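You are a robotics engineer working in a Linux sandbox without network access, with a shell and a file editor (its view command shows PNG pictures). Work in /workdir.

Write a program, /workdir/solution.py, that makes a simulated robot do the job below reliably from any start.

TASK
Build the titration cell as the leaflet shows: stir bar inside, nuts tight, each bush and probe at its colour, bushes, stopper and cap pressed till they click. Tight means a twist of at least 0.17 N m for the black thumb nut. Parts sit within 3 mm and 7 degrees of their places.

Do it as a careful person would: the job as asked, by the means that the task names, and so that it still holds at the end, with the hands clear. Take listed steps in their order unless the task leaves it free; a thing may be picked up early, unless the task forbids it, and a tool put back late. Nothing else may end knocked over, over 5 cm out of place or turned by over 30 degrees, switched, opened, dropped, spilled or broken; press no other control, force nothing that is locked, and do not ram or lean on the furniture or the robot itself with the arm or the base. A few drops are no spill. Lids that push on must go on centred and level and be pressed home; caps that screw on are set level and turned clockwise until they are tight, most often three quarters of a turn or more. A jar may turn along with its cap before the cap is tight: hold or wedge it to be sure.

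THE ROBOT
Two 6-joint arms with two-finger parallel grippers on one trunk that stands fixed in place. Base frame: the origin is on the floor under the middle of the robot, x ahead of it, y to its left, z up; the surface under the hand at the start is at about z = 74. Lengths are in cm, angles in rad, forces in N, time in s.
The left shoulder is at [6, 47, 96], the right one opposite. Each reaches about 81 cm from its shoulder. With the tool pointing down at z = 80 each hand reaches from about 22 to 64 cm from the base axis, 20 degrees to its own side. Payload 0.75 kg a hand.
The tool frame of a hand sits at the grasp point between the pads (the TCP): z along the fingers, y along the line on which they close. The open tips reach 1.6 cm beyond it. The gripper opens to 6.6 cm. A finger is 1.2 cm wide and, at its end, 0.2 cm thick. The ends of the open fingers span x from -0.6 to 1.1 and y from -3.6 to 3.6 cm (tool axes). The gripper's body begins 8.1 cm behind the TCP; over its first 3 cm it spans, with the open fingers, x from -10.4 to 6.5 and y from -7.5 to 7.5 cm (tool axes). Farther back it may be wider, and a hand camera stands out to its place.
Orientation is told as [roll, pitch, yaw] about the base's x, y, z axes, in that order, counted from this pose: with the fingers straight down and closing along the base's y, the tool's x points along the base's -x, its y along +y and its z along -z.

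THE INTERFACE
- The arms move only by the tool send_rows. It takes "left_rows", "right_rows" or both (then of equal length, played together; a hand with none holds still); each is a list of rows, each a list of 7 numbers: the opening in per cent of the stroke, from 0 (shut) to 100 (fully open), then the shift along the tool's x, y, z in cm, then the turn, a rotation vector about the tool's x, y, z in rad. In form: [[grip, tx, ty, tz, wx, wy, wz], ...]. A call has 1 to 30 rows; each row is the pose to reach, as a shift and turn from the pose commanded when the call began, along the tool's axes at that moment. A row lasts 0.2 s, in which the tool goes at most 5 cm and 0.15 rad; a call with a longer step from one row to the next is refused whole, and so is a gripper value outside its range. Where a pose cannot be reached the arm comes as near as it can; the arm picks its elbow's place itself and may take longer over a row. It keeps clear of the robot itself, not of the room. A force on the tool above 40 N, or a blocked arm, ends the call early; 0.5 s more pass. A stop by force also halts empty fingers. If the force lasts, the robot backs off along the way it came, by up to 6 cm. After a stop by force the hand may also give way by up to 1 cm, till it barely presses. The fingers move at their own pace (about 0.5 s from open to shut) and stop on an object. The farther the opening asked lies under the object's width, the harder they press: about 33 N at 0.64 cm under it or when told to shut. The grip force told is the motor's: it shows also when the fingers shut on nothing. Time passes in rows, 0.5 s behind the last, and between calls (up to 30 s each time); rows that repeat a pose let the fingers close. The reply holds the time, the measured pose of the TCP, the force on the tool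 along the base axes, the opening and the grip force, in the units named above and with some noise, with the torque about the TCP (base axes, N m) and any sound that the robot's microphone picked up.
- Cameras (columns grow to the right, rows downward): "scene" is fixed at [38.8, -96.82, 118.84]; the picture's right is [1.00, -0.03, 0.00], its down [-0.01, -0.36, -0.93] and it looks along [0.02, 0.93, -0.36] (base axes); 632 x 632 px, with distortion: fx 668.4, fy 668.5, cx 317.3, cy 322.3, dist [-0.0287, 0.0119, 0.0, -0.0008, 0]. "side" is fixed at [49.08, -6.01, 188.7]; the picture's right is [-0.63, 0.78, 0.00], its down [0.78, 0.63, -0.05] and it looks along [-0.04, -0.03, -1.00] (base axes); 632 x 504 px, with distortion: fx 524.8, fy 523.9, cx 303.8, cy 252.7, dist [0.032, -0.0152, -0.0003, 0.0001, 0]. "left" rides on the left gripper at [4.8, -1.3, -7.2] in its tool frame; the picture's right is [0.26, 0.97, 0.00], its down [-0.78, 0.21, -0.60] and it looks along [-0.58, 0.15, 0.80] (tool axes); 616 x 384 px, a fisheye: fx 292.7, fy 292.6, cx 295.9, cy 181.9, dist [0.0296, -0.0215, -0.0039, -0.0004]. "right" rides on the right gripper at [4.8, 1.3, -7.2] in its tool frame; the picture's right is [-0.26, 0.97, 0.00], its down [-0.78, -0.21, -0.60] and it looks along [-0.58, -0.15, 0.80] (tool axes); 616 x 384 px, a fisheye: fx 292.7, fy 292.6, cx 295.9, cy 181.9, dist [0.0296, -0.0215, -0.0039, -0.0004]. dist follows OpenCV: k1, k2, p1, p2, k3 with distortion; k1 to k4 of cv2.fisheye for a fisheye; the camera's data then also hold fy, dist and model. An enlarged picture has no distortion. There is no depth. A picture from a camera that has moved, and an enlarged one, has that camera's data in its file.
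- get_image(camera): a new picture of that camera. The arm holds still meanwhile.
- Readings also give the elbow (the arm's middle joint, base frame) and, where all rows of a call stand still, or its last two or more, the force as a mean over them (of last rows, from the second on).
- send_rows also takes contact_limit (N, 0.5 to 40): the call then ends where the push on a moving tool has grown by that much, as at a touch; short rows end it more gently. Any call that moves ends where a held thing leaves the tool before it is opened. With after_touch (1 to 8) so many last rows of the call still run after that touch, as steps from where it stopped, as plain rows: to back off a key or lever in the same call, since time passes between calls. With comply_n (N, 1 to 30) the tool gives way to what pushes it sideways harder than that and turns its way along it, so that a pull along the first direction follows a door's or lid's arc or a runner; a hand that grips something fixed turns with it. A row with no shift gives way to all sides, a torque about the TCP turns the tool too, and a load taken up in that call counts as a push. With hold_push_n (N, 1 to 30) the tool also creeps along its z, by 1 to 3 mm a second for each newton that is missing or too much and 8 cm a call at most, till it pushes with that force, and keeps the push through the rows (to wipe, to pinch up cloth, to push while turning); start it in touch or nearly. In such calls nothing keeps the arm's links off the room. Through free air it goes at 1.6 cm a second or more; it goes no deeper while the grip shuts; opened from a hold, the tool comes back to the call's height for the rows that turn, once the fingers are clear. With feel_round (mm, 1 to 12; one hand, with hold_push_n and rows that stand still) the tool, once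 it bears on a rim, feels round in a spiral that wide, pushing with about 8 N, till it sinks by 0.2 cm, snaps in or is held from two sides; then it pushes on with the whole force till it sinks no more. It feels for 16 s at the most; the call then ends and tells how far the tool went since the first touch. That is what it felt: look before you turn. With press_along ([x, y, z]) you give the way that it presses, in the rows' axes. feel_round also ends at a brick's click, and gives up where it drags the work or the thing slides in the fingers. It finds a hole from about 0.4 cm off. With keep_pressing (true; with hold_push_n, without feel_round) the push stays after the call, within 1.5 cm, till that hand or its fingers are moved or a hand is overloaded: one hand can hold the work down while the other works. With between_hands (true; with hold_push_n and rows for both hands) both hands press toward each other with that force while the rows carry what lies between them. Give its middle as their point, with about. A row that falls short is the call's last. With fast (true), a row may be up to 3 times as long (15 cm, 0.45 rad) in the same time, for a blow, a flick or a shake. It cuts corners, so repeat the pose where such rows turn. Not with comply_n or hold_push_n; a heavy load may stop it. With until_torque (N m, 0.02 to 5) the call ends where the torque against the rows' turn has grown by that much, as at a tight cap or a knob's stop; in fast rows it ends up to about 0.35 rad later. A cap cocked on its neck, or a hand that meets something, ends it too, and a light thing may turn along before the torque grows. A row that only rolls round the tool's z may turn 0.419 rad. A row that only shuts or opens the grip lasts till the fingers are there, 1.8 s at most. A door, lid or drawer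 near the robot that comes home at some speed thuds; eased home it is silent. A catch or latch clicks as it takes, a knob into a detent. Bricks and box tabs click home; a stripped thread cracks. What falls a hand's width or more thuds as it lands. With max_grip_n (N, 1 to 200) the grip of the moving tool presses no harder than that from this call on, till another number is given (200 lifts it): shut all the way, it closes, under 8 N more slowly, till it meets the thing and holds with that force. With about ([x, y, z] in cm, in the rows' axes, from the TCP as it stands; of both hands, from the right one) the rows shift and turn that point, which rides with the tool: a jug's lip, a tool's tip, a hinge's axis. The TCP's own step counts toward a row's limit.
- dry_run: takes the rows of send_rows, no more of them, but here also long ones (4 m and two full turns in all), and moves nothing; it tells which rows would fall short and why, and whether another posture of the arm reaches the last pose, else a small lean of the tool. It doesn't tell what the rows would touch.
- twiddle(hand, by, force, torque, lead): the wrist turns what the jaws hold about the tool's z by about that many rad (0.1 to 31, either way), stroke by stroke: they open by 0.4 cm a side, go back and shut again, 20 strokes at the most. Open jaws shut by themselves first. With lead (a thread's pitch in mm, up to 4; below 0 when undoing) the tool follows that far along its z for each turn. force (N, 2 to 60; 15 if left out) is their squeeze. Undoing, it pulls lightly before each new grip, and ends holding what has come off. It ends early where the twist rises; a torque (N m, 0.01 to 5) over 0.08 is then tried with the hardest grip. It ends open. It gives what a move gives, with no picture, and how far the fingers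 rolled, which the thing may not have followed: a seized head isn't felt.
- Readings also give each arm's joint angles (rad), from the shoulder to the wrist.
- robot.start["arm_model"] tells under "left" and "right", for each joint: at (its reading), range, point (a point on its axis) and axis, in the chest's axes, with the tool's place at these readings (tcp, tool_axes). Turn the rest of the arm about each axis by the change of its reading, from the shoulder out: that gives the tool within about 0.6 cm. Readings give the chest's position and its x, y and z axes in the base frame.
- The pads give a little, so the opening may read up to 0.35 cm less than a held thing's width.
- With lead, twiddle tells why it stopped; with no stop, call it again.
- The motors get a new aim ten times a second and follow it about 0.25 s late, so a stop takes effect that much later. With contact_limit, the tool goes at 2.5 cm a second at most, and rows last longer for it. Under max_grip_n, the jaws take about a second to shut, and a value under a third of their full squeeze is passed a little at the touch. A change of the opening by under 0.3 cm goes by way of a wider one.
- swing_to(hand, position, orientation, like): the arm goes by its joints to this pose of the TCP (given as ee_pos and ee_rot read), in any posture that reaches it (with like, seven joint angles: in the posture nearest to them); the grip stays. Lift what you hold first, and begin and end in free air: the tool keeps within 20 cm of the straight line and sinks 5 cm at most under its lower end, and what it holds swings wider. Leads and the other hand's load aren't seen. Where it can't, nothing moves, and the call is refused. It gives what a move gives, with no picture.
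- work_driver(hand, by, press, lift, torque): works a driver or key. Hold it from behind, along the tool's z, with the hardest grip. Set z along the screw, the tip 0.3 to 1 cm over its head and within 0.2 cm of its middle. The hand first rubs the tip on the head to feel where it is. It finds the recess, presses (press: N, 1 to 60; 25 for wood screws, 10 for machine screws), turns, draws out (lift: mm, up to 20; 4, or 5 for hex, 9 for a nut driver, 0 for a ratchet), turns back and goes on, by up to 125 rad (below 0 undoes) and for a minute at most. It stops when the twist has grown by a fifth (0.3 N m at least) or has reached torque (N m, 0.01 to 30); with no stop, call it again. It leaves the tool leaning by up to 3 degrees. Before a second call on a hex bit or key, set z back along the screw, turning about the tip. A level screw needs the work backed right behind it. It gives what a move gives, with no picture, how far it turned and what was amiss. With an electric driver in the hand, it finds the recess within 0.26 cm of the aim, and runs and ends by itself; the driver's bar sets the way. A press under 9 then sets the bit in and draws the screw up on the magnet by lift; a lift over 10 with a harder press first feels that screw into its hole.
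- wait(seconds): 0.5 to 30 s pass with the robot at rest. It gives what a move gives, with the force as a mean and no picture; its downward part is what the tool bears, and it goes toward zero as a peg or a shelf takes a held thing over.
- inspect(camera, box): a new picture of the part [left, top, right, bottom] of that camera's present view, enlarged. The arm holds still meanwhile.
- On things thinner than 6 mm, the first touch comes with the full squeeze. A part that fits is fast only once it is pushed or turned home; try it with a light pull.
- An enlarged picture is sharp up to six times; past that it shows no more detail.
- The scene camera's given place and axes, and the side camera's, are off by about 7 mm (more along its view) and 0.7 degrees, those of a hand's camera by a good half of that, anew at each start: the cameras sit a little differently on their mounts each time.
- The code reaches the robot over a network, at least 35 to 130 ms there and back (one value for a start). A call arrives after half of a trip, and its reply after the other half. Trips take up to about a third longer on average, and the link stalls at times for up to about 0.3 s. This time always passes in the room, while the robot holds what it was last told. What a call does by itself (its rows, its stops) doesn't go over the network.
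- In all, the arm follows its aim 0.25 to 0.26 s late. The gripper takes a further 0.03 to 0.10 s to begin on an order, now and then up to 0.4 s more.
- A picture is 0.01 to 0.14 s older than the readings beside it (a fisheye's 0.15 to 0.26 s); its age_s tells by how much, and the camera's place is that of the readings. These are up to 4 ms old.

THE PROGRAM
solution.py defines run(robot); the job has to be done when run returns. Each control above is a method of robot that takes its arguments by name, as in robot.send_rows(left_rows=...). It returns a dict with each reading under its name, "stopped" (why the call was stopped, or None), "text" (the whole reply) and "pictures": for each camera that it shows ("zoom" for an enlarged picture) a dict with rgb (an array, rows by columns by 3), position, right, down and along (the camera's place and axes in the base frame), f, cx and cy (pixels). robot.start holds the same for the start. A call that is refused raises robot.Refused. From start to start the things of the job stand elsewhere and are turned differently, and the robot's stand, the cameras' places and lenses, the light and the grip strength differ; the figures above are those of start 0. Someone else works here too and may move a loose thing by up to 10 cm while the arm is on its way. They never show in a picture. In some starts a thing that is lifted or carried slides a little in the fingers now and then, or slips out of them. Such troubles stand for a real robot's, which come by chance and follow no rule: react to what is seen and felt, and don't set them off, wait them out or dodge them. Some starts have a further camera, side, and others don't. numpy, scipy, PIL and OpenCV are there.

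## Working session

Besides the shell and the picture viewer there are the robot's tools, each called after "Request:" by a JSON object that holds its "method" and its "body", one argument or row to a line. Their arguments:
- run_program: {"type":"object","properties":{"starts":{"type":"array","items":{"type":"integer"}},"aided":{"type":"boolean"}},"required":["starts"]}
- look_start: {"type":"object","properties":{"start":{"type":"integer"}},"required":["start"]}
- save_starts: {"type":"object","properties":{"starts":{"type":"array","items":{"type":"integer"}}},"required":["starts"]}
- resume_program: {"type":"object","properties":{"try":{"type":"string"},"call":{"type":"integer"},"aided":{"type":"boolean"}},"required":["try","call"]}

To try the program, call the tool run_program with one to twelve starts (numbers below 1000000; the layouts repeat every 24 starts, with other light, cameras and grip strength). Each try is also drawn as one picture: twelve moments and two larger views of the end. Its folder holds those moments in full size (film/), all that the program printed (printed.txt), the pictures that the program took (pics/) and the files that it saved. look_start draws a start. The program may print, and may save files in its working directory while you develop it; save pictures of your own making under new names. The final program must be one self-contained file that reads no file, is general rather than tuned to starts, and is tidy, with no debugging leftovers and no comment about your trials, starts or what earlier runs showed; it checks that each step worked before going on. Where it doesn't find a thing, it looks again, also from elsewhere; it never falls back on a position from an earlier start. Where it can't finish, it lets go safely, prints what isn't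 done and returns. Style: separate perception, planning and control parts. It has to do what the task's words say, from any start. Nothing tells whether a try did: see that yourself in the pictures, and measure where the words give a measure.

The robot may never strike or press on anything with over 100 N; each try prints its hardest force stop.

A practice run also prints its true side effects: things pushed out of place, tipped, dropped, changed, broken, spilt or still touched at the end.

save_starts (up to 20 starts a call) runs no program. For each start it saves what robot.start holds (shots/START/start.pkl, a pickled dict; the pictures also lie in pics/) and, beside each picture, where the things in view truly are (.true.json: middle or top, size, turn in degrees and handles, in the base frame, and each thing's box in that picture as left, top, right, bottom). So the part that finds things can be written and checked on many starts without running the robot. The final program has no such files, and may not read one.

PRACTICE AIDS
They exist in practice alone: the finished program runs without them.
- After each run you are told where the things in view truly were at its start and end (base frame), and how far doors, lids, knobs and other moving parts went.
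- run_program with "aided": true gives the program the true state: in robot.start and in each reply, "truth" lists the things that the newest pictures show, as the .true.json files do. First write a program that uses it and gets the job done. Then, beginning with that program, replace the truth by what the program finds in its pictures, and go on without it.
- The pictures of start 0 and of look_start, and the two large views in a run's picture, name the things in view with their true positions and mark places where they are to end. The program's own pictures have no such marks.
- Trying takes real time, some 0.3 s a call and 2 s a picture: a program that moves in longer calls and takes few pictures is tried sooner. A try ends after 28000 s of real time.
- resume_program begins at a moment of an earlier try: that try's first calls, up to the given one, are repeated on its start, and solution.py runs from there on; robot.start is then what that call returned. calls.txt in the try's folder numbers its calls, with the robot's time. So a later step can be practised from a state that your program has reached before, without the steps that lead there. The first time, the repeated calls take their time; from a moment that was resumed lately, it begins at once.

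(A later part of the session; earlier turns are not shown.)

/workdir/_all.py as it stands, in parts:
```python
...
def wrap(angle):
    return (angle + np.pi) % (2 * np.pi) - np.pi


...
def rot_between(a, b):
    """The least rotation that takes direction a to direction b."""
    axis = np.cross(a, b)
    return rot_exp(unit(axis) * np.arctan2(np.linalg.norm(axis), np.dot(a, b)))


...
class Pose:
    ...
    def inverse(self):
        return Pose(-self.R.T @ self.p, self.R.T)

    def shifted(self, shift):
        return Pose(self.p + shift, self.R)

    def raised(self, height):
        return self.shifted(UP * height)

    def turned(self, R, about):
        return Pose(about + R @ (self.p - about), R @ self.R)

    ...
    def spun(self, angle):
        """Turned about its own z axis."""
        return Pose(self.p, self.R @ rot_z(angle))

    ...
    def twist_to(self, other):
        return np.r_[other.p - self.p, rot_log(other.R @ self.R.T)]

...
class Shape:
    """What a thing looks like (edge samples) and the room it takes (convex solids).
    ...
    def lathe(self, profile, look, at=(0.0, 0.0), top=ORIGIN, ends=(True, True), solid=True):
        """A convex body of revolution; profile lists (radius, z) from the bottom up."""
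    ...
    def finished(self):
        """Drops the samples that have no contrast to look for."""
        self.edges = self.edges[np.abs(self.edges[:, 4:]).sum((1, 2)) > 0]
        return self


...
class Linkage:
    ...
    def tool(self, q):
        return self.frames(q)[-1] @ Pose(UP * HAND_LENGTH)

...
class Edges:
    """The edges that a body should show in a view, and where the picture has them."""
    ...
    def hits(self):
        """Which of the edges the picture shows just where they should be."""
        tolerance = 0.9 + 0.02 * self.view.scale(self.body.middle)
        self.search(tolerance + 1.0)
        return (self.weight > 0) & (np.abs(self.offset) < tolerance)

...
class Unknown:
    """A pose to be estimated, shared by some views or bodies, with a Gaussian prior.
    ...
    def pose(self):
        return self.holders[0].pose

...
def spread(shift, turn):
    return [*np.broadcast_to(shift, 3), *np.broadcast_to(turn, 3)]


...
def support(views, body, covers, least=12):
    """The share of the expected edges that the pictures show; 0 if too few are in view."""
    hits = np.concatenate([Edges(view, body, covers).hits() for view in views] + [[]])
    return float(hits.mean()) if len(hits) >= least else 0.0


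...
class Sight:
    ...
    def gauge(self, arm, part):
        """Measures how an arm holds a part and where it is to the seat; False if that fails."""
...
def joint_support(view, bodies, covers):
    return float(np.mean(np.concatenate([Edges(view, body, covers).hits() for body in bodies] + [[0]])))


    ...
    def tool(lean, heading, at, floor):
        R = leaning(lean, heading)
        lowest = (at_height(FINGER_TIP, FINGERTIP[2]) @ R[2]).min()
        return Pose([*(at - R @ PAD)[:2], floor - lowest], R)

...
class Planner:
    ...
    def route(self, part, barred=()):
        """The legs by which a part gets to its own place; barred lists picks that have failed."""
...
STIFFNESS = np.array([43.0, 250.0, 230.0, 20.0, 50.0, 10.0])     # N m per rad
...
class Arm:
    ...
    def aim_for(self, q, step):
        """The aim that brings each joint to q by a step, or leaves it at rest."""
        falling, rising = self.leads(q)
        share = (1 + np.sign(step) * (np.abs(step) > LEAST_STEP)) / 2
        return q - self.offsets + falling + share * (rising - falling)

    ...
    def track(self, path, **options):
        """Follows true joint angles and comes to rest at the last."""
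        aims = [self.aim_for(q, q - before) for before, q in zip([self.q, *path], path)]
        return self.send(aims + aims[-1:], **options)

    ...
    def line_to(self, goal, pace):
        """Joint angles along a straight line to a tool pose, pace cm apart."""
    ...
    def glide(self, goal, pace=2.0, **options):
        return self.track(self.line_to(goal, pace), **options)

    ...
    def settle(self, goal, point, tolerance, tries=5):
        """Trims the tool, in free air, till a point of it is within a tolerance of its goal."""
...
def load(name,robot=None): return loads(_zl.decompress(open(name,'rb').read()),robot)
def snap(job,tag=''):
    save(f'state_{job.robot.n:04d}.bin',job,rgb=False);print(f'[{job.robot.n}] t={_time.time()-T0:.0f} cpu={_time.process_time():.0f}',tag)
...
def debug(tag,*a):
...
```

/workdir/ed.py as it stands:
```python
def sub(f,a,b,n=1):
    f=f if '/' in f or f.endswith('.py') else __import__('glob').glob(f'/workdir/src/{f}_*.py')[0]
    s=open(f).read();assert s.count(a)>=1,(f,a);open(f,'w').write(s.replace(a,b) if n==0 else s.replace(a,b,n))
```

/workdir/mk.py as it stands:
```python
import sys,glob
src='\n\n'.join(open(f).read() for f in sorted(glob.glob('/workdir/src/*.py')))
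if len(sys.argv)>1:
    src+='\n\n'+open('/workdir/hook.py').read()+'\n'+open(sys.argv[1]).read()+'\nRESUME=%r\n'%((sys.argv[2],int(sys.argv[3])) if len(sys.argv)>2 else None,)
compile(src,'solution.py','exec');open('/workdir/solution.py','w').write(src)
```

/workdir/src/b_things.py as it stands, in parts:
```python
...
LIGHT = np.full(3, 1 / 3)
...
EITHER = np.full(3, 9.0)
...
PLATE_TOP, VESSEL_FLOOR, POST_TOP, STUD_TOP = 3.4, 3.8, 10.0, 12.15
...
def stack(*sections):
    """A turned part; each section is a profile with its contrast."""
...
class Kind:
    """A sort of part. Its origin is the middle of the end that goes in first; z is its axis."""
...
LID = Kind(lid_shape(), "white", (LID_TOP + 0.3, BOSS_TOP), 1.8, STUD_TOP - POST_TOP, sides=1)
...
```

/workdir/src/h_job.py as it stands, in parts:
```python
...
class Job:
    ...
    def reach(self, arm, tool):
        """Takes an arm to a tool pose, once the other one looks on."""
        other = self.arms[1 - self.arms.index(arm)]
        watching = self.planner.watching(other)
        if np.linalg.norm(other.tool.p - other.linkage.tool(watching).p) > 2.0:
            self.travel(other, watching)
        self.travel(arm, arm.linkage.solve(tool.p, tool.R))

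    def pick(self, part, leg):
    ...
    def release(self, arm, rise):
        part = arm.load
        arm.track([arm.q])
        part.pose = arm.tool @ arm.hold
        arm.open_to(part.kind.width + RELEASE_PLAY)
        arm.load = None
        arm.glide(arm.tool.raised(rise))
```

Request:
{"method": "resume_program", "body": {
  "try": "009_start2",
  "call": 60
}}

```text
start 2: the program ran to its end; ended at 82 s after 3 calls; force stops 0; side effects: none; picture: runs/012_start2/film.png
truly, at the start (base frame, cm): long stir bar middle [41.6, -7.5, 74.5], turned -49.0 degrees; cell lid middle [63.1, 16.3, 75.5], turned 89.0 degrees; blue electrode middle [63.1, -24.2, 79.8], turned -122.0 degrees; yellow temperature probe middle [60.2, -19.5, 79.4], turned -122.0 degrees; red dosing tip middle [57.5, -23.7, 79.6], turned -122.0 degrees; green gas frit middle [65.7, -20.0, 79.4], turned -122.0 degrees; orange drying tube middle [60.5, -28.5, 81.3], turned -122.0 degrees; black thumb nut middle [34.4, 22.6, 74.7], turned 132.0 degrees; black thumb nut middle [38.7, 10.5, 74.7], turned 145.0 degrees; blue port bush middle [46.5, 21.1, 75.1], turned 108.0 degrees; yellow port bush middle [44.6, 10.4, 75.1], turned 136.0 degrees; red port bush middle [41.1, -16.2, 75.1], turned -6.0 degrees; green port bush middle [49.0, -24.7, 75.1], turned -84.0 degrees; orange port bush middle [39.6, 3.6, 75.1], turned 149.0 degrees; orange drying tube cap middle [46.1, -29.0, 74.6], turned 64.0 degrees; purple stopper middle [48.9, -18.4, 75.5], turned 54.0 degrees
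truly, at the end (base frame, cm): long stir bar middle [41.6, -7.5, 74.5], turned -49.0 degrees; cell lid middle [63.1, 16.3, 75.5], turned 89.0 degrees; blue electrode middle [63.1, -24.2, 79.8], turned -122.0 degrees; yellow temperature probe middle [60.2, -19.5, 79.4], turned -122.0 degrees; red dosing tip middle [57.5, -23.7, 79.6], turned -122.0 degrees; green gas frit middle [65.7, -20.0, 79.4], turned -122.0 degrees; orange drying tube middle [60.5, -28.5, 81.3], turned -122.0 degrees; black thumb nut middle [38.7, 10.5, 74.7], turned 145.0 degrees; blue port bush middle [46.5, 21.1, 75.1], turned 108.0 degrees; yellow port bush middle [44.6, 10.4, 75.1], turned 136.0 degrees; red port bush middle [41.1, -16.2, 75.1], turned -6.0 degrees; green port bush middle [49.0, -24.7, 75.1], turned -84.0 degrees; orange port bush middle [39.6, 3.6, 75.1], turned 149.0 degrees; orange drying tube cap middle [46.1, -29.0, 74.6], turned 64.0 degrees; purple stopper middle [48.9, -18.4, 75.5], turned 54.0 degrees; stopper stand middle [38.0, -22.0, 74.9], turned -90.0 degrees
  spot#1 stir bar 0.58
Traceback (most recent call last):
  File "solution.py", line 1883, in run
    try: main(job)
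         ~~~~^^^^^
  File "solution.py", line 1909, in main
    job.pick(bar,leg)
    ~~~~~~~~^^^^^^^^^
  File "solution.py", line 1795, in pick
    raise Trouble(f"the {part.name} is not where it was")
<run_path>.Trouble: the stir bar is not where it was
```

View /workdir/runs/012_start2/dbg_001.jpg

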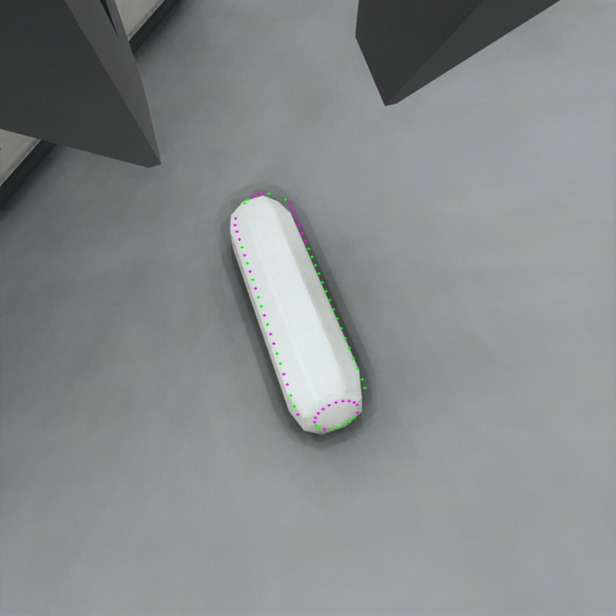

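```bash
cd /workdir; export OMP_NUM_THREADS=1; python3 - <<'E'
from ed import sub
sub('b','''BAR = Kind(stack(([(0.28, 0), (0.45, 0.22), (0.45, 3.18), (0.28, 3.4)], EITHER)), "white", (0.3, 3.1),
           0.9, stands=False)''','''BAR = Kind(Shape(0.15).lathe([(0.28, 0), (0.46, 0.22), (0.46, 3.18), (0.28, 3.4)], LIGHT).finished(),
           "white", (0.3, 3.1), 0.9, stands=False)''')
sub('d','tolerance = 0.9 + 0.02 * self.view.scale','tolerance = 0.9 + 0.035 * self.view.scale')
E
python3 t10.py 009_start2 009_start0; python3 mk.py x/bar.py 009_start2 60
```

```text
009_start2 cell [53.12 -5.28 74.  ] -0.003 [8, 8] 10.8
   bar(0.1,-0.3|0.72) lid(0.1,-0.3|0.88) nut(0.2,-0.1|0.95) nut(0.1,-0.1|0.92) Bb(0.2,-0.2|0.84) Bo(0.1,-0.1|0.91) Bg(0.0,-0.2|0.84) Br(0.1,-0.3|0.85) By(0.2,-0.2|0.91) stop(0.1,-0.3|0.80) Pb(0.3,-0.3|0.91) Py(0.1,-0.2|0.96) Pg(0.2,-0.2|0.95) Pr(0.1,-0.2|0.91) Po(-0.0,-0.2|0.85) cap(0.0,-0.2|0.98) [('rack', [61.1, -23.2]), ('block', [38.0, -22.2])] 10.4
009_start0 cell [48.13  0.06 74.  ] -0.003 [8, 8] 10.8
   bar(0.0,0.1|0.61) lid(0.0,0.0|0.80) nut(0.1,-0.0|0.95) nut(0.1,-0.0|0.93) Bb(0.1,0.1|0.94) Bo(-0.0,0.1|0.82) Bg(-0.1,0.1|0.82) Br(0.2,0.1|0.91) By(0.1,0.0|0.89) stop(0.1,0.1|0.77) Pb(0.1,0.1|0.94) Py(-0.0,0.1|0.98) Pg(0.1,0.1|1.00) Pr(0.0,0.1|0.96) Po(-0.0,0.1|0.89) cap(0.1,0.1|0.98) [('rack', [51.1, -26.5]), ('block', [33.0, -16.8])] 11.2
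```

Request:
{"method": "resume_program", "body": {
  "try": "009_start2",
  "call": 60
}}

```text
start 2: the program ran to its end; ended at 163 s after 60 calls; force stops 0; side effects: tc lid is still touched; picture: runs/013_start2/film.png
truly, at the start (base frame, cm): long stir bar middle [41.6, -7.5, 74.5], turned -49.0 degrees; cell lid middle [63.1, 16.3, 75.5], turned 89.0 degrees; blue electrode middle [63.1, -24.2, 79.8], turned -122.0 degrees; yellow temperature probe middle [60.2, -19.5, 79.4], turned -122.0 degrees; red dosing tip middle [57.5, -23.7, 79.6], turned -122.0 degrees; green gas frit middle [65.7, -20.0, 79.4], turned -122.0 degrees; orange drying tube middle [60.5, -28.5, 81.3], turned -122.0 degrees; black thumb nut middle [34.4, 22.6, 74.7], turned 132.0 degrees; black thumb nut middle [38.7, 10.5, 74.7], turned 145.0 degrees; blue port bush middle [46.5, 21.1, 75.1], turned 108.0 degrees; yellow port bush middle [44.6, 10.4, 75.1], turned 136.0 degrees; red port bush middle [41.1, -16.2, 75.1], turned -6.0 degrees; green port bush middle [49.0, -24.7, 75.1], turned -84.0 degrees; orange port bush middle [39.6, 3.6, 75.1], turned 149.0 degrees; orange drying tube cap middle [46.1, -29.0, 74.6], turned 64.0 degrees; purple stopper middle [48.9, -18.4, 75.5], turned 54.0 degrees
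truly, at the end (base frame, cm): long stir bar middle [53.8, -4.6, 78.3], turned 31.0 degrees; cell lid middle [53.0, -4.9, 87.9], turned -90.0 degrees; blue electrode middle [63.1, -24.2, 79.8], turned -122.0 degrees; yellow temperature probe middle [60.2, -19.5, 79.4], turned -122.0 degrees; red dosing tip middle [57.5, -23.7, 79.6], turned -122.0 degrees; green gas frit middle [65.7, -20.0, 79.4], turned -122.0 degrees; orange drying tube middle [60.5, -28.5, 81.3], turned -122.0 degrees; black thumb nut middle [34.4, 22.6, 74.7], turned 132.0 degrees; black thumb nut middle [38.7, 10.5, 74.7], turned 145.0 degrees; blue port bush middle [46.5, 21.1, 75.1], turned 108.0 degrees; yellow port bush middle [44.6, 10.4, 75.1], turned 136.0 degrees; red port bush middle [41.1, -16.2, 75.1], turned -6.0 degrees; green port bush middle [49.0, -24.7, 75.1], turned -84.0 degrees; orange port bush middle [39.6, 3.6, 75.1], turned 149.0 degrees; orange drying tube cap middle [46.1, -29.0, 74.6], turned 64.0 degrees; purple stopper middle [48.9, -18.4, 75.5], turned 54.0 degrees
  spot#1 stir bar 0.83
   settle 2.469 [-0.181 -0.206 -0.132 -0.006  0.007 -0.002] [ -4.   0.   0.  16.   8. -10.]
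   settle 1.068 [ 0.011  0.098 -0.067  0.003 -0.015  0.001] [ 0.  0.  0.  0. -5.  5.]
   settle 0.899 [-0.037 -0.066 -0.067 -0.004 -0.013 -0.002] [0. 0. 0. 0. 3. 5.]
width 0.79 hold [-0.02 -0.15  0.09 -0.   -0.01  0.  ]
  gauge#2 stir bar [0.32 0.94 0.81]
bar at [0.91 0.57 3.06] [2.  2.4 3.9]
  spot#3 lid 0.98
   settle 2.85 [ 0.212 -0.201  0.213 -0.009 -0.008 -0.004] [  0.   0.   0.   0. -16.   0.]
   settle 1.024 [-0.04   0.071  0.106  0.001  0.006  0.007] [ 0.  0.  0.  3.  3. -7.]
   settle 0.887 [-0.08  -0.001  0.076  0.     0.009  0.001] [ 0.  0.  0. -3.  0.  0.]
width 1.73 hold [-0.01 -0.06 -0.06  0.    0.   -0.  ]
  spot#4 lid 1.0
   settle 1.662 [ 0.129 -0.15   0.022  0.001  0.003 -0.004] [ 0.  0.  0.  8. -7.  0.]
   settle 1.232 [0.12  0.048 0.077 0.005 0.003 0.008] [ 0.  0.  0.  9.  3. -6.]
   settle 1.315 [ 0.088 -0.083  0.109  0.001  0.01   0.008] [ 0.  0.  0.  8. -3. -8.]
   settle 0.759 [ 0.002 -0.018  0.022  0.004  0.018  0.012] [ 0.  0.  0.  0.  0. -2.]
width 1.72 hold [ 0.01 -0.   -0.04 -0.01  0.02 -0.  ]
[110] t=65 cpu=13 
  gauge#5 lid [0.97 0.   0.86]
[0. 0. 0. 0. 0. 0.] [ 0.19  0.01 -2.89 -0.01 -0.01  0.01] [0. 0. 0. 0. 0. 0.]
   settle 2.802 [ 0.147 -0.004  0.258 -0.003 -0.006  0.004] [ 0.  0. -7.  8.  0. -9.]
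   settle 0.563 [ 0.02   0.021  0.027 -0.003 -0.004 -0.   ] [0. 0. 0. 0. 0. 2.]
  gauge#6 lid [0.97 0.   0.86]
[0. 0. 0. 0. 0. 0.] [ 0.02  0.02 -2.52 -0.   -0.   -0.  ] [0. 0. 0. 0. 0. 0.]
   settle 3.658 [ 0.187 -0.076  0.311 -0.001 -0.003  0.007] [  0.   0.  -9.   7.   0. -12.]
   settle 2.128 [ 0.077 -0.078  0.209 -0.001 -0.005 -0.001] [ 0.  0.  0. -7. -6.  9.]
   settle 1.92 [ 0.065 -0.075  0.187 -0.    -0.004 -0.001] [ 0.  0.  0. -6. -5.  8.]
   settle 0.966 [ 0.035 -0.046  0.069  0.001 -0.002 -0.   ] [0. 0. 0. 0. 0. 2.]
[120] t=78 cpu=15
```

```bash
cd /workdir; cat > cat.py <<'E'
import sys,cv2,numpy as np
run=sys.argv[1];s=float(sys.argv[2])
ims=[cv2.imread(f'/workdir/runs/{run}/dbg_{int(k):03d}.jpg') for k in sys.argv[3:]]
W=max(i.shape[1] for i in ims)
im=np.vstack([np.pad(i,((0,0),(0,W-i.shape[1]),(0,0))) for i in ims])
cv2.imwrite('/workdir/v/a.png',cv2.resize(im,None,fx=s,fy=s,interpolation=cv2.INTER_AREA))
E
python3 cat.py 013_start2 1 2 5
```

```text
(no output)
```

View /workdir/v/a.png

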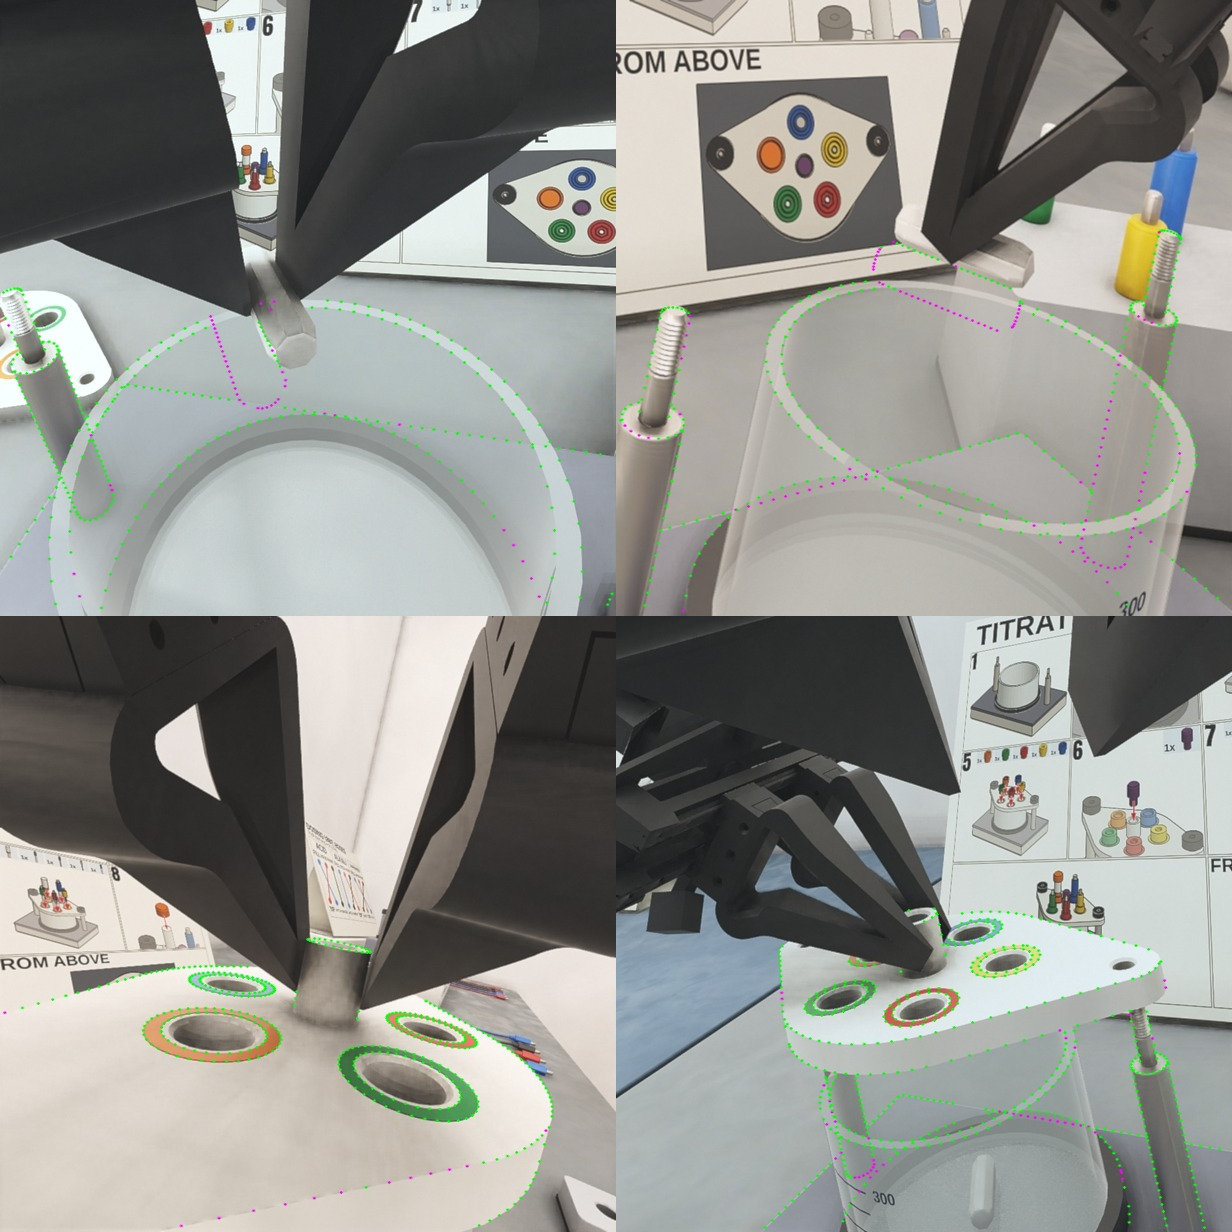

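```bash
cd /workdir; export OMP_NUM_THREADS=1; python3 - <<'E'
from ed import sub
sub('b','PLATE_TOP, VESSEL_FLOOR, POST_TOP, STUD_TOP = 3.4, 3.8,','PLATE_TOP, VESSEL_FLOOR, POST_TOP, STUD_TOP = 3.4, 3.85,')
sub('b','''        return self.host.pose @ self.seat
''','''        return self.host.pose @ self.seat

    def home_for(self, pose):
        """Of the poses in which it sits right, the one nearest to a pose."""
        home, sides = self.home, self.kind.sides
        spin = (home.inverse() @ pose.turned(rot_between(pose.axis, home.axis), pose.p)).yaw
        return home.spun(spin - wrap(spin * sides) / sides if sides else spin)
''')
sub('e','''        shares = [support(views, held, covers), *(joint_support(view, landmarks, covers) for view in views)]
''','''        shares = [support(views, held, covers), joint_support(views, landmarks, covers)]
''')
sub('e','''def joint_support(view, bodies, covers):
    return float(np.mean(np.concatenate([Edges(view, body, covers).hits() for body in bodies] + [[0]])))''','''def joint_support(views, bodies, covers):
    return float(np.mean(np.concatenate([Edges(view, body, covers).hits() for view in views for body in bodies] + [[0]])))''')
sub('e','''        camera = Unknown(view, spread(0.2, 0.008))
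''','''        camera = Unknown(view, spread(0.2, 0.008))
        if sum(len(Edges(view, body, covers)) for body in landmarks) < 40:
            return camera
''')
sub('g','''    def open_to(self''','''    def push(self, q, force, point):
        """Holds a posture and bears with a force, in N, on a point of the tool."""
        jacobian = self.linkage.jacobian(q, self.linkage.tool(q)(point))
        torques = jacobian[:3].T @ force / 100
        return self.aim_for(q, np.sign(torques)) + torques / STIFFNESS

    def open_to(self''')
E
cat >> src/h_job.py <<'E'

    def over_seat(self, arm, height):
        """The tool pose that holds the load a height over its seat."""
        home = arm.load.home_for(arm.tool @ arm.hold)
        return home.shifted(home.axis * height) @ arm.hold.inverse()

    def height(self, arm):
        """How far the load is over its seat."""
        return arm.load.home.inverse()((arm.tool @ arm.hold).p)[2]

    def enter(self, arm):
        """Starts the load into its seat; the shoulder alone takes it over the last of the way."""
        kind, tip = arm.load.kind, arm.hold.p
        mouth = arm.line_to(self.over_seat(arm, kind.entry), 9.0)[-1]
        lift = np.eye(6)[1] / arm.linkage.jacobian(mouth, arm.linkage.tool(mouth)(tip))[2, 1]
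        poise = arm.bias @ arm.linkage.tool(mouth + 0.4 * lift)
        arm.glide(poise)
        arm.settle(poise, tip, spread((0.06, 0.06, 0.25), (0.02, 0.02, 0.008 if kind is LID else 0.1)), 6)
        down = arm.q - lift * (self.height(arm) - kind.entry + 0.2)
        arm.track([(arm.q + down) / 2, down])
        debug("enter", self.height(arm) - kind.entry, (arm.tool @ arm.hold).twist_to(arm.load.home_for(arm.tool @ arm.hold)), arm.force)
        arm.glide(self.over_seat(arm, kind.entry - 0.8), 0.3)
        debug("enter", self.height(arm) - kind.entry, (arm.tool @ arm.hold).twist_to(arm.load.home_for(arm.tool @ arm.hold)), arm.force)
        return self.height(arm) < kind.entry - 0.35
E
cat > x/lid.py <<'E'
VERBOSE={'settle','enter'}
def st(job,arm,tag=''): print(tag,'h %.2f'%job.height(arm),(arm.tool@arm.hold).twist_to(arm.load.home_for(arm.tool@arm.hold))[[0,1,3,4,5]]*[1,1,57,57,57],'F',arm.force,'T',arm.torque,'w',arm.width)
def main(job):
    P={p.name:p for p in job.world.parts};lid=P['lid'];arm=job.arms[0]
    job.sight.gauge(arm,lid);st(job,arm)
    if not job.enter(arm): return
    arm.glide(job.over_seat(arm,-0.3),0.5);st(job,arm)
    job.sight.gauge(arm,lid);st(job,arm)
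    job.release(arm,2.5);lid.fitted=True;lid.pose=lid.home
    snap(job)
    nut=P['right thumb nut'];legs=job.planner.route(nut);print(len(legs));leg=legs[0];arm=leg.arm
    job.pick(nut,leg)
    job.reach(arm,(leg.end.pose@arm.hold.inverse()).raised(leg.end.rise-0.4))
    job.sight.gauge(arm,nut);st(job,arm)
    snap(job)
    job.enter(arm)
    job.sight.gauge(arm,nut);st(job,arm)
    snap(job)
E
python3 mk.py x/lid.py 013_start2 120
```

```text
(no output)
```

Request:
{"method": "resume_program", "body": {
  "try": "013_start2",
  "call": 120
}}

```text
start 2: the program ran to its end; ended at 213 s after 37 calls; force stops 0; side effects: tc nut0 is still touched; picture: runs/014_start2/film.png
truly, at the start (base frame, cm): long stir bar middle [41.6, -7.5, 74.5], turned -49.0 degrees; cell lid middle [63.1, 16.3, 75.5], turned 89.0 degrees; blue electrode middle [63.1, -24.2, 79.8], turned -122.0 degrees; yellow temperature probe middle [60.2, -19.5, 79.4], turned -122.0 degrees; red dosing tip middle [57.5, -23.7, 79.6], turned -122.0 degrees; green gas frit middle [65.7, -20.0, 79.4], turned -122.0 degrees; orange drying tube middle [60.5, -28.5, 81.3], turned -122.0 degrees; black thumb nut middle [34.4, 22.6, 74.7], turned 132.0 degrees; black thumb nut middle [38.7, 10.5, 74.7], turned 145.0 degrees; blue port bush middle [46.5, 21.1, 75.1], turned 108.0 degrees; yellow port bush middle [44.6, 10.4, 75.1], turned 136.0 degrees; red port bush middle [41.1, -16.2, 75.1], turned -6.0 degrees; green port bush middle [49.0, -24.7, 75.1], turned -84.0 degrees; orange port bush middle [39.6, 3.6, 75.1], turned 149.0 degrees; orange drying tube cap middle [46.1, -29.0, 74.6], turned 64.0 degrees; purple stopper middle [48.9, -18.4, 75.5], turned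 54.0 degrees
truly, at the end (base frame, cm): long stir bar middle [53.8, -4.7, 78.3], turned 30.0 degrees; cell lid middle [64.3, 15.9, 75.5], turned 88.0 degrees; blue electrode middle [63.1, -24.2, 79.8], turned -122.0 degrees; yellow temperature probe middle [60.2, -19.5, 79.4], turned -122.0 degrees; red dosing tip middle [57.5, -23.7, 79.6], turned -122.0 degrees; green gas frit middle [65.7, -20.0, 79.4], turned -122.0 degrees; orange drying tube middle [60.5, -28.5, 81.3], turned -122.0 degrees; black thumb nut middle [46.4, -3.8, 84.4], turned 133.0 degrees; black thumb nut middle [38.7, 10.5, 74.7], turned 145.0 degrees; blue port bush middle [46.5, 21.1, 75.1], turned 108.0 degrees; yellow port bush middle [44.6, 10.4, 75.1], turned 136.0 degrees; red port bush middle [41.1, -16.2, 75.1], turned -6.0 degrees; green port bush middle [49.0, -24.7, 75.1], turned -84.0 degrees; orange port bush middle [39.6, 3.6, 75.1], turned 149.0 degrees; orange drying tube cap middle [46.1, -29.0, 74.6], turned 64.0 degrees; purple stopper middle [48.9, -18.4, 75.5], turned 54.0 degrees
  gauge#1 lid [0.1  0.85]
 h 2.48 [ 0.04 -0.05  0.04 -0.14 -0.01] F [-12.3   9.4  -2.9] T [-0.07 -0.01  0.05] w 1.72
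   settle 3.799 [-0.065  0.171 -0.552  0.008  0.004  0.002] [  0.   6.   0.  11.   4. -10.]
   settle 1.481 [ 0.058  0.047 -0.186 -0.001 -0.004  0.002] [ 0.  0.  0.  6.  0. -3.]
   settle 2.009 [ 0.112 -0.    -0.094 -0.003 -0.004  0.005] [ 0.  0.  0.  0. -5.  0.]
   settle 1.632 [ 0.012  0.081 -0.178  0.002  0.002  0.004] [  0.   0.   0.   7.   0. -10.]
   settle 0.852 [-0.003  0.034 -0.156 -0.    -0.002 -0.   ] [0. 0. 0. 0. 0. 1.]
   enter -0.302 [ 0.037  0.045 -1.848 -0.001 -0.003  0.002] [-9.  8.  2.]
   enter -1.053 [ 0.045  0.116 -1.097  0.004 -0.001  0.004] [ 4. -3.  4.]
 h -0.57 [ 0.12  0.03  0.17 -0.05  0.24] F [-1.4  0.6  4.3] T [ 0.19  0.12 -0.15] w 0.0
  gauge#2 lid [0.09 0.84]
 h -0.57 [ 0.12  0.03  0.17 -0.05  0.24] F [-1.4  0.6  4.3] T [ 0.19  0.12 -0.15] w 0.0
[135] t=53 cpu=4 
2
  spot#3 right thumb nut 0.89
   settle 2.671 [ 0.273 -0.099  0.168 -0.001 -0.004  0.002] [  9.   0.   0. -51.   0.  51.]
   settle 1.158 [0.063 0.087 0.066 0.017 0.002 0.006] [ 3.  0.  0.  0.  0. -2.]
   settle 0.833 [-0.019  0.054  0.037  0.019  0.002  0.001] [ 0.  0.  0.  8.  0. -7.]
width 2.37 hold [ 0.09  0.01 -0.07 -0.    0.02  0.  ]
  gauge#4 right thumb nut [0.96 0.49]
 h -8.32 [13.33 -9.57  0.73  0.58 -0.  ] F [ 1.5 -1.4  3.8] T [ 0.27  0.11 -0.08] w 2.37
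[150] t=73 cpu=9 
   settle 1.234 [-0.008 -0.027  0.279 -0.003  0.004 -0.002] [  0.  -3.   0.   0.   0. -18.]
   settle 0.806 [ 0.033  0.025  0.078  0.001 -0.004 -0.018] [ 0.  0.  0.  0.  0. 20.]
   enter -0.174 [ 7.541 -8.492 -0.976  0.021  0.012 -0.   ] [ 8. -9. -4.]
   enter -2.809 [ 7.691 -8.739  1.659  0.002 -0.002  0.   ] [-5.  5.  2.]
  gauge#5 right thumb nut [0.76 0.25]
 h -1.66 [ 7.69 -8.74  0.09 -0.12  0.  ] F [-5.   5.2  2.5] T [0.12 0.03 0.01] w 2.37
[157] t=86 cpu=10
```

View /workdir/runs/014_start2/film.png

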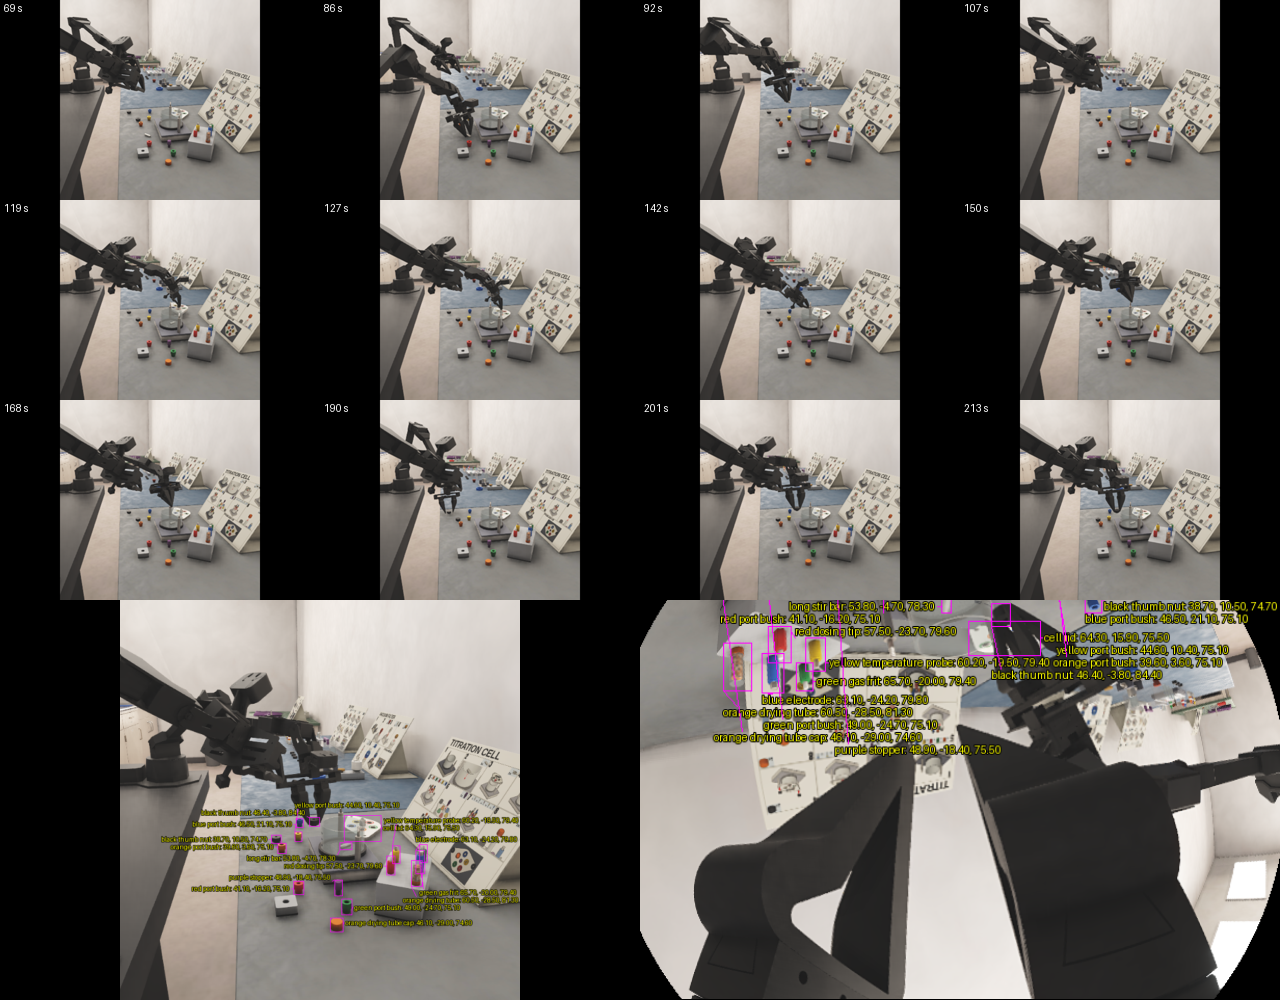

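```bash
cd /workdir; ls runs/014_start2 runs/014_start2/film; sed -n '58,124p' runs/014_start2/calls.txt | cut -c1-150 > /tmp/a; sed -n '58,124p' runs/013_start2/calls.txt | cut -c1-150 >/tmp/b; head -30 /tmp/a; echo; head -30 /tmp/b
```

```text
runs/014_start2:
calls.txt
dbg_001.jpg
dbg_002.jpg
dbg_003.jpg
dbg_004.jpg
dbg_005.jpg
film
film.png
log.pkl
pics
printed.txt
solution.py
state_0135.bin
state_0150.bin
state_0157.bin

runs/014_start2/film:
00_69s.png
01_86s.png
02_92s.png
03_107s.png
04_119s.png
05_127s.png
06_142s.png
07_150s.png
08_168s.png
09_190s.png
10_201s.png
11_213s.png
58 67.9 s get_image
59 69.9 s swing_to
60 70.2 s send_rows
61 80.9 s swing_to
62 82.7 s send_rows
63 82.9 s inspect
64 84.1 s send_rows
65 85.3 s send_rows
66 86.4 s send_rows
67 87.4 s send_rows
68 88.8 s send_rows
69 90.1 s send_rows
70 92.5 s send_rows
71 94.4 s swing_to
72 95.9 s send_rows
73 96.0 s inspect
74 96.2 s inspect
75 98.6 s send_rows
76 99.6 s send_rows
77 101.5 s send_rows
78 103.2 s send_rows
79 106.6 s swing_to
80 107.6 s send_rows
81 110.1 s swing_to
82 111.4 s send_rows
83 111.6 s inspect
84 112.8 s send_rows
85 114.0 s send_rows
86 115.1 s send_rows
87 116.1 s send_rows

58 67.9 s get_image
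59 69.9 s swing_to
60 70.2 s send_rows
61 80.9 s swing_to
62 82.8 s send_rows
63 82.9 s inspect
64 84.1 s send_rows
65 85.4 s send_rows
66 86.5 s send_rows
67 87.5 s send_rows
68 89.0 s send_rows
69 90.2 s send_rows
70 92.6 s send_rows
71 94.6 s swing_to
72 96.1 s send_rows
73 96.2 s inspect
74 96.4 s inspect
75 98.8 s send_rows
76 100.1 s send_rows
77 102.0 s send_rows
78 103.9 s send_rows
79 107.2 s swing_to
80 108.3 s send_rows
81 110.9 s swing_to
82 112.1 s send_rows
83 112.3 s inspect
84 113.5 s send_rows
85 114.8 s send_rows
86 115.8 s send_rows
87 116.9 s send_rows
```

```bash
cd /workdir; paste <(sed -n '84,124p' runs/014_start2/calls.txt) <(sed -n '84,124p' runs/013_start2/calls.txt) | cut -c1-120; python3 - <<'E'
import cv2,numpy as np,glob
fs=sorted(glob.glob('/workdir/runs/014_start2/film/*'))[4:8];gs=sorted(glob.glob('/workdir/runs/013_start2/film/*'));print(gs)
c=lambda f:cv2.resize(cv2.imread(f)[200:440,220:460],None,fx=1.5,fy=1.5)
cv2.imwrite('/workdir/v/a.png',np.vstack([np.hstack([c(f) for f in fs]),np.hstack([c(f) for f in gs[6:10]])]))
E
```

```text
84 112.8 s send_rows	84 113.5 s send_rows
85 114.0 s send_rows	85 114.8 s send_rows
86 115.1 s send_rows	86 115.8 s send_rows
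87 116.1 s send_rows	87 116.9 s send_rows
88 117.6 s send_rows	88 118.3 s send_rows
89 119.0 s send_rows	89 119.6 s send_rows
90 120.3 s send_rows	90 120.9 s send_rows
91 121.1 s swing_to	91 123.3 s swing_to
92 122.6 s send_rows	92 124.8 s send_rows
93 123.8 s send_rows	93 126.0 s send_rows
94 124.8 s send_rows	94 127.1 s send_rows
95 127.1 s send_rows	95 128.9 s send_rows
96 128.4 s send_rows	96 130.2 s send_rows
97 130.1 s send_rows	97 131.9 s send_rows
98 131.8 s swing_to	98 135.0 s swing_to
99 133.2 s send_rows	99 136.5 s send_rows
100 133.3 s inspect	100 136.6 s inspect
101 134.6 s send_rows	101 137.9 s send_rows
102 135.9 s send_rows	102 139.1 s send_rows
103 137.0 s send_rows	103 140.2 s send_rows
104 138.1 s send_rows	104 141.3 s send_rows
105 139.1 s send_rows	105 142.4 s send_rows
106 140.6 s send_rows	106 143.9 s send_rows
107 141.8 s send_rows	107 145.2 s send_rows
108 145.2 s send_rows	108 148.7 s send_rows
109 147.6 s swing_to	109 151.8 s swing_to
110 149.8 s send_rows	110 154.1 s send_rows
111 149.9 s inspect	111 154.2 s inspect
112 150.1 s inspect	112 154.4 s inspect
113 152.0 s send_rows	113 156.2 s send_rows
114 153.2 s send_rows	114 157.5 s send_rows
115 153.3 s inspect	115 157.6 s inspect
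116 153.5 s inspect	116 157.8 s inspect
117 155.5 s send_rows	117 159.8 s send_rows
118 156.6 s send_rows	118 160.9 s send_rows
119 157.6 s send_rows	119 162.0 s send_rows
120 158.7 s send_rows	120 163.0 s send_rows
121 159.2 s inspect	
122 159.3 s inspect	
123 161.4 s send_rows	
124 162.5 s send_rows	
['/workdir/runs/013_start2/film/00_69s.png', '/workdir/runs/013_start2/film/01_81s.png', '/workdir/runs/013_start2/film/02_87s.png', '/workdir/runs/013_start2/film/03_99s.png', '/workdir/runs/013_start2/film/04_107s.png', '/workdir/runs/013_start2/film/05_114s.png', '/workdir/runs/013_start2/film/06_120s.png', '/workdir/runs/013_start2/film/07_126s.png', '/workdir/runs/013_start2/film/08_135s.png', '/workdir/runs/013_start2/film/09_152s.png', '/workdir/runs/013_start2/film/10_161s.png', '/workdir/runs/013_start2/film/11_163s.png']
```

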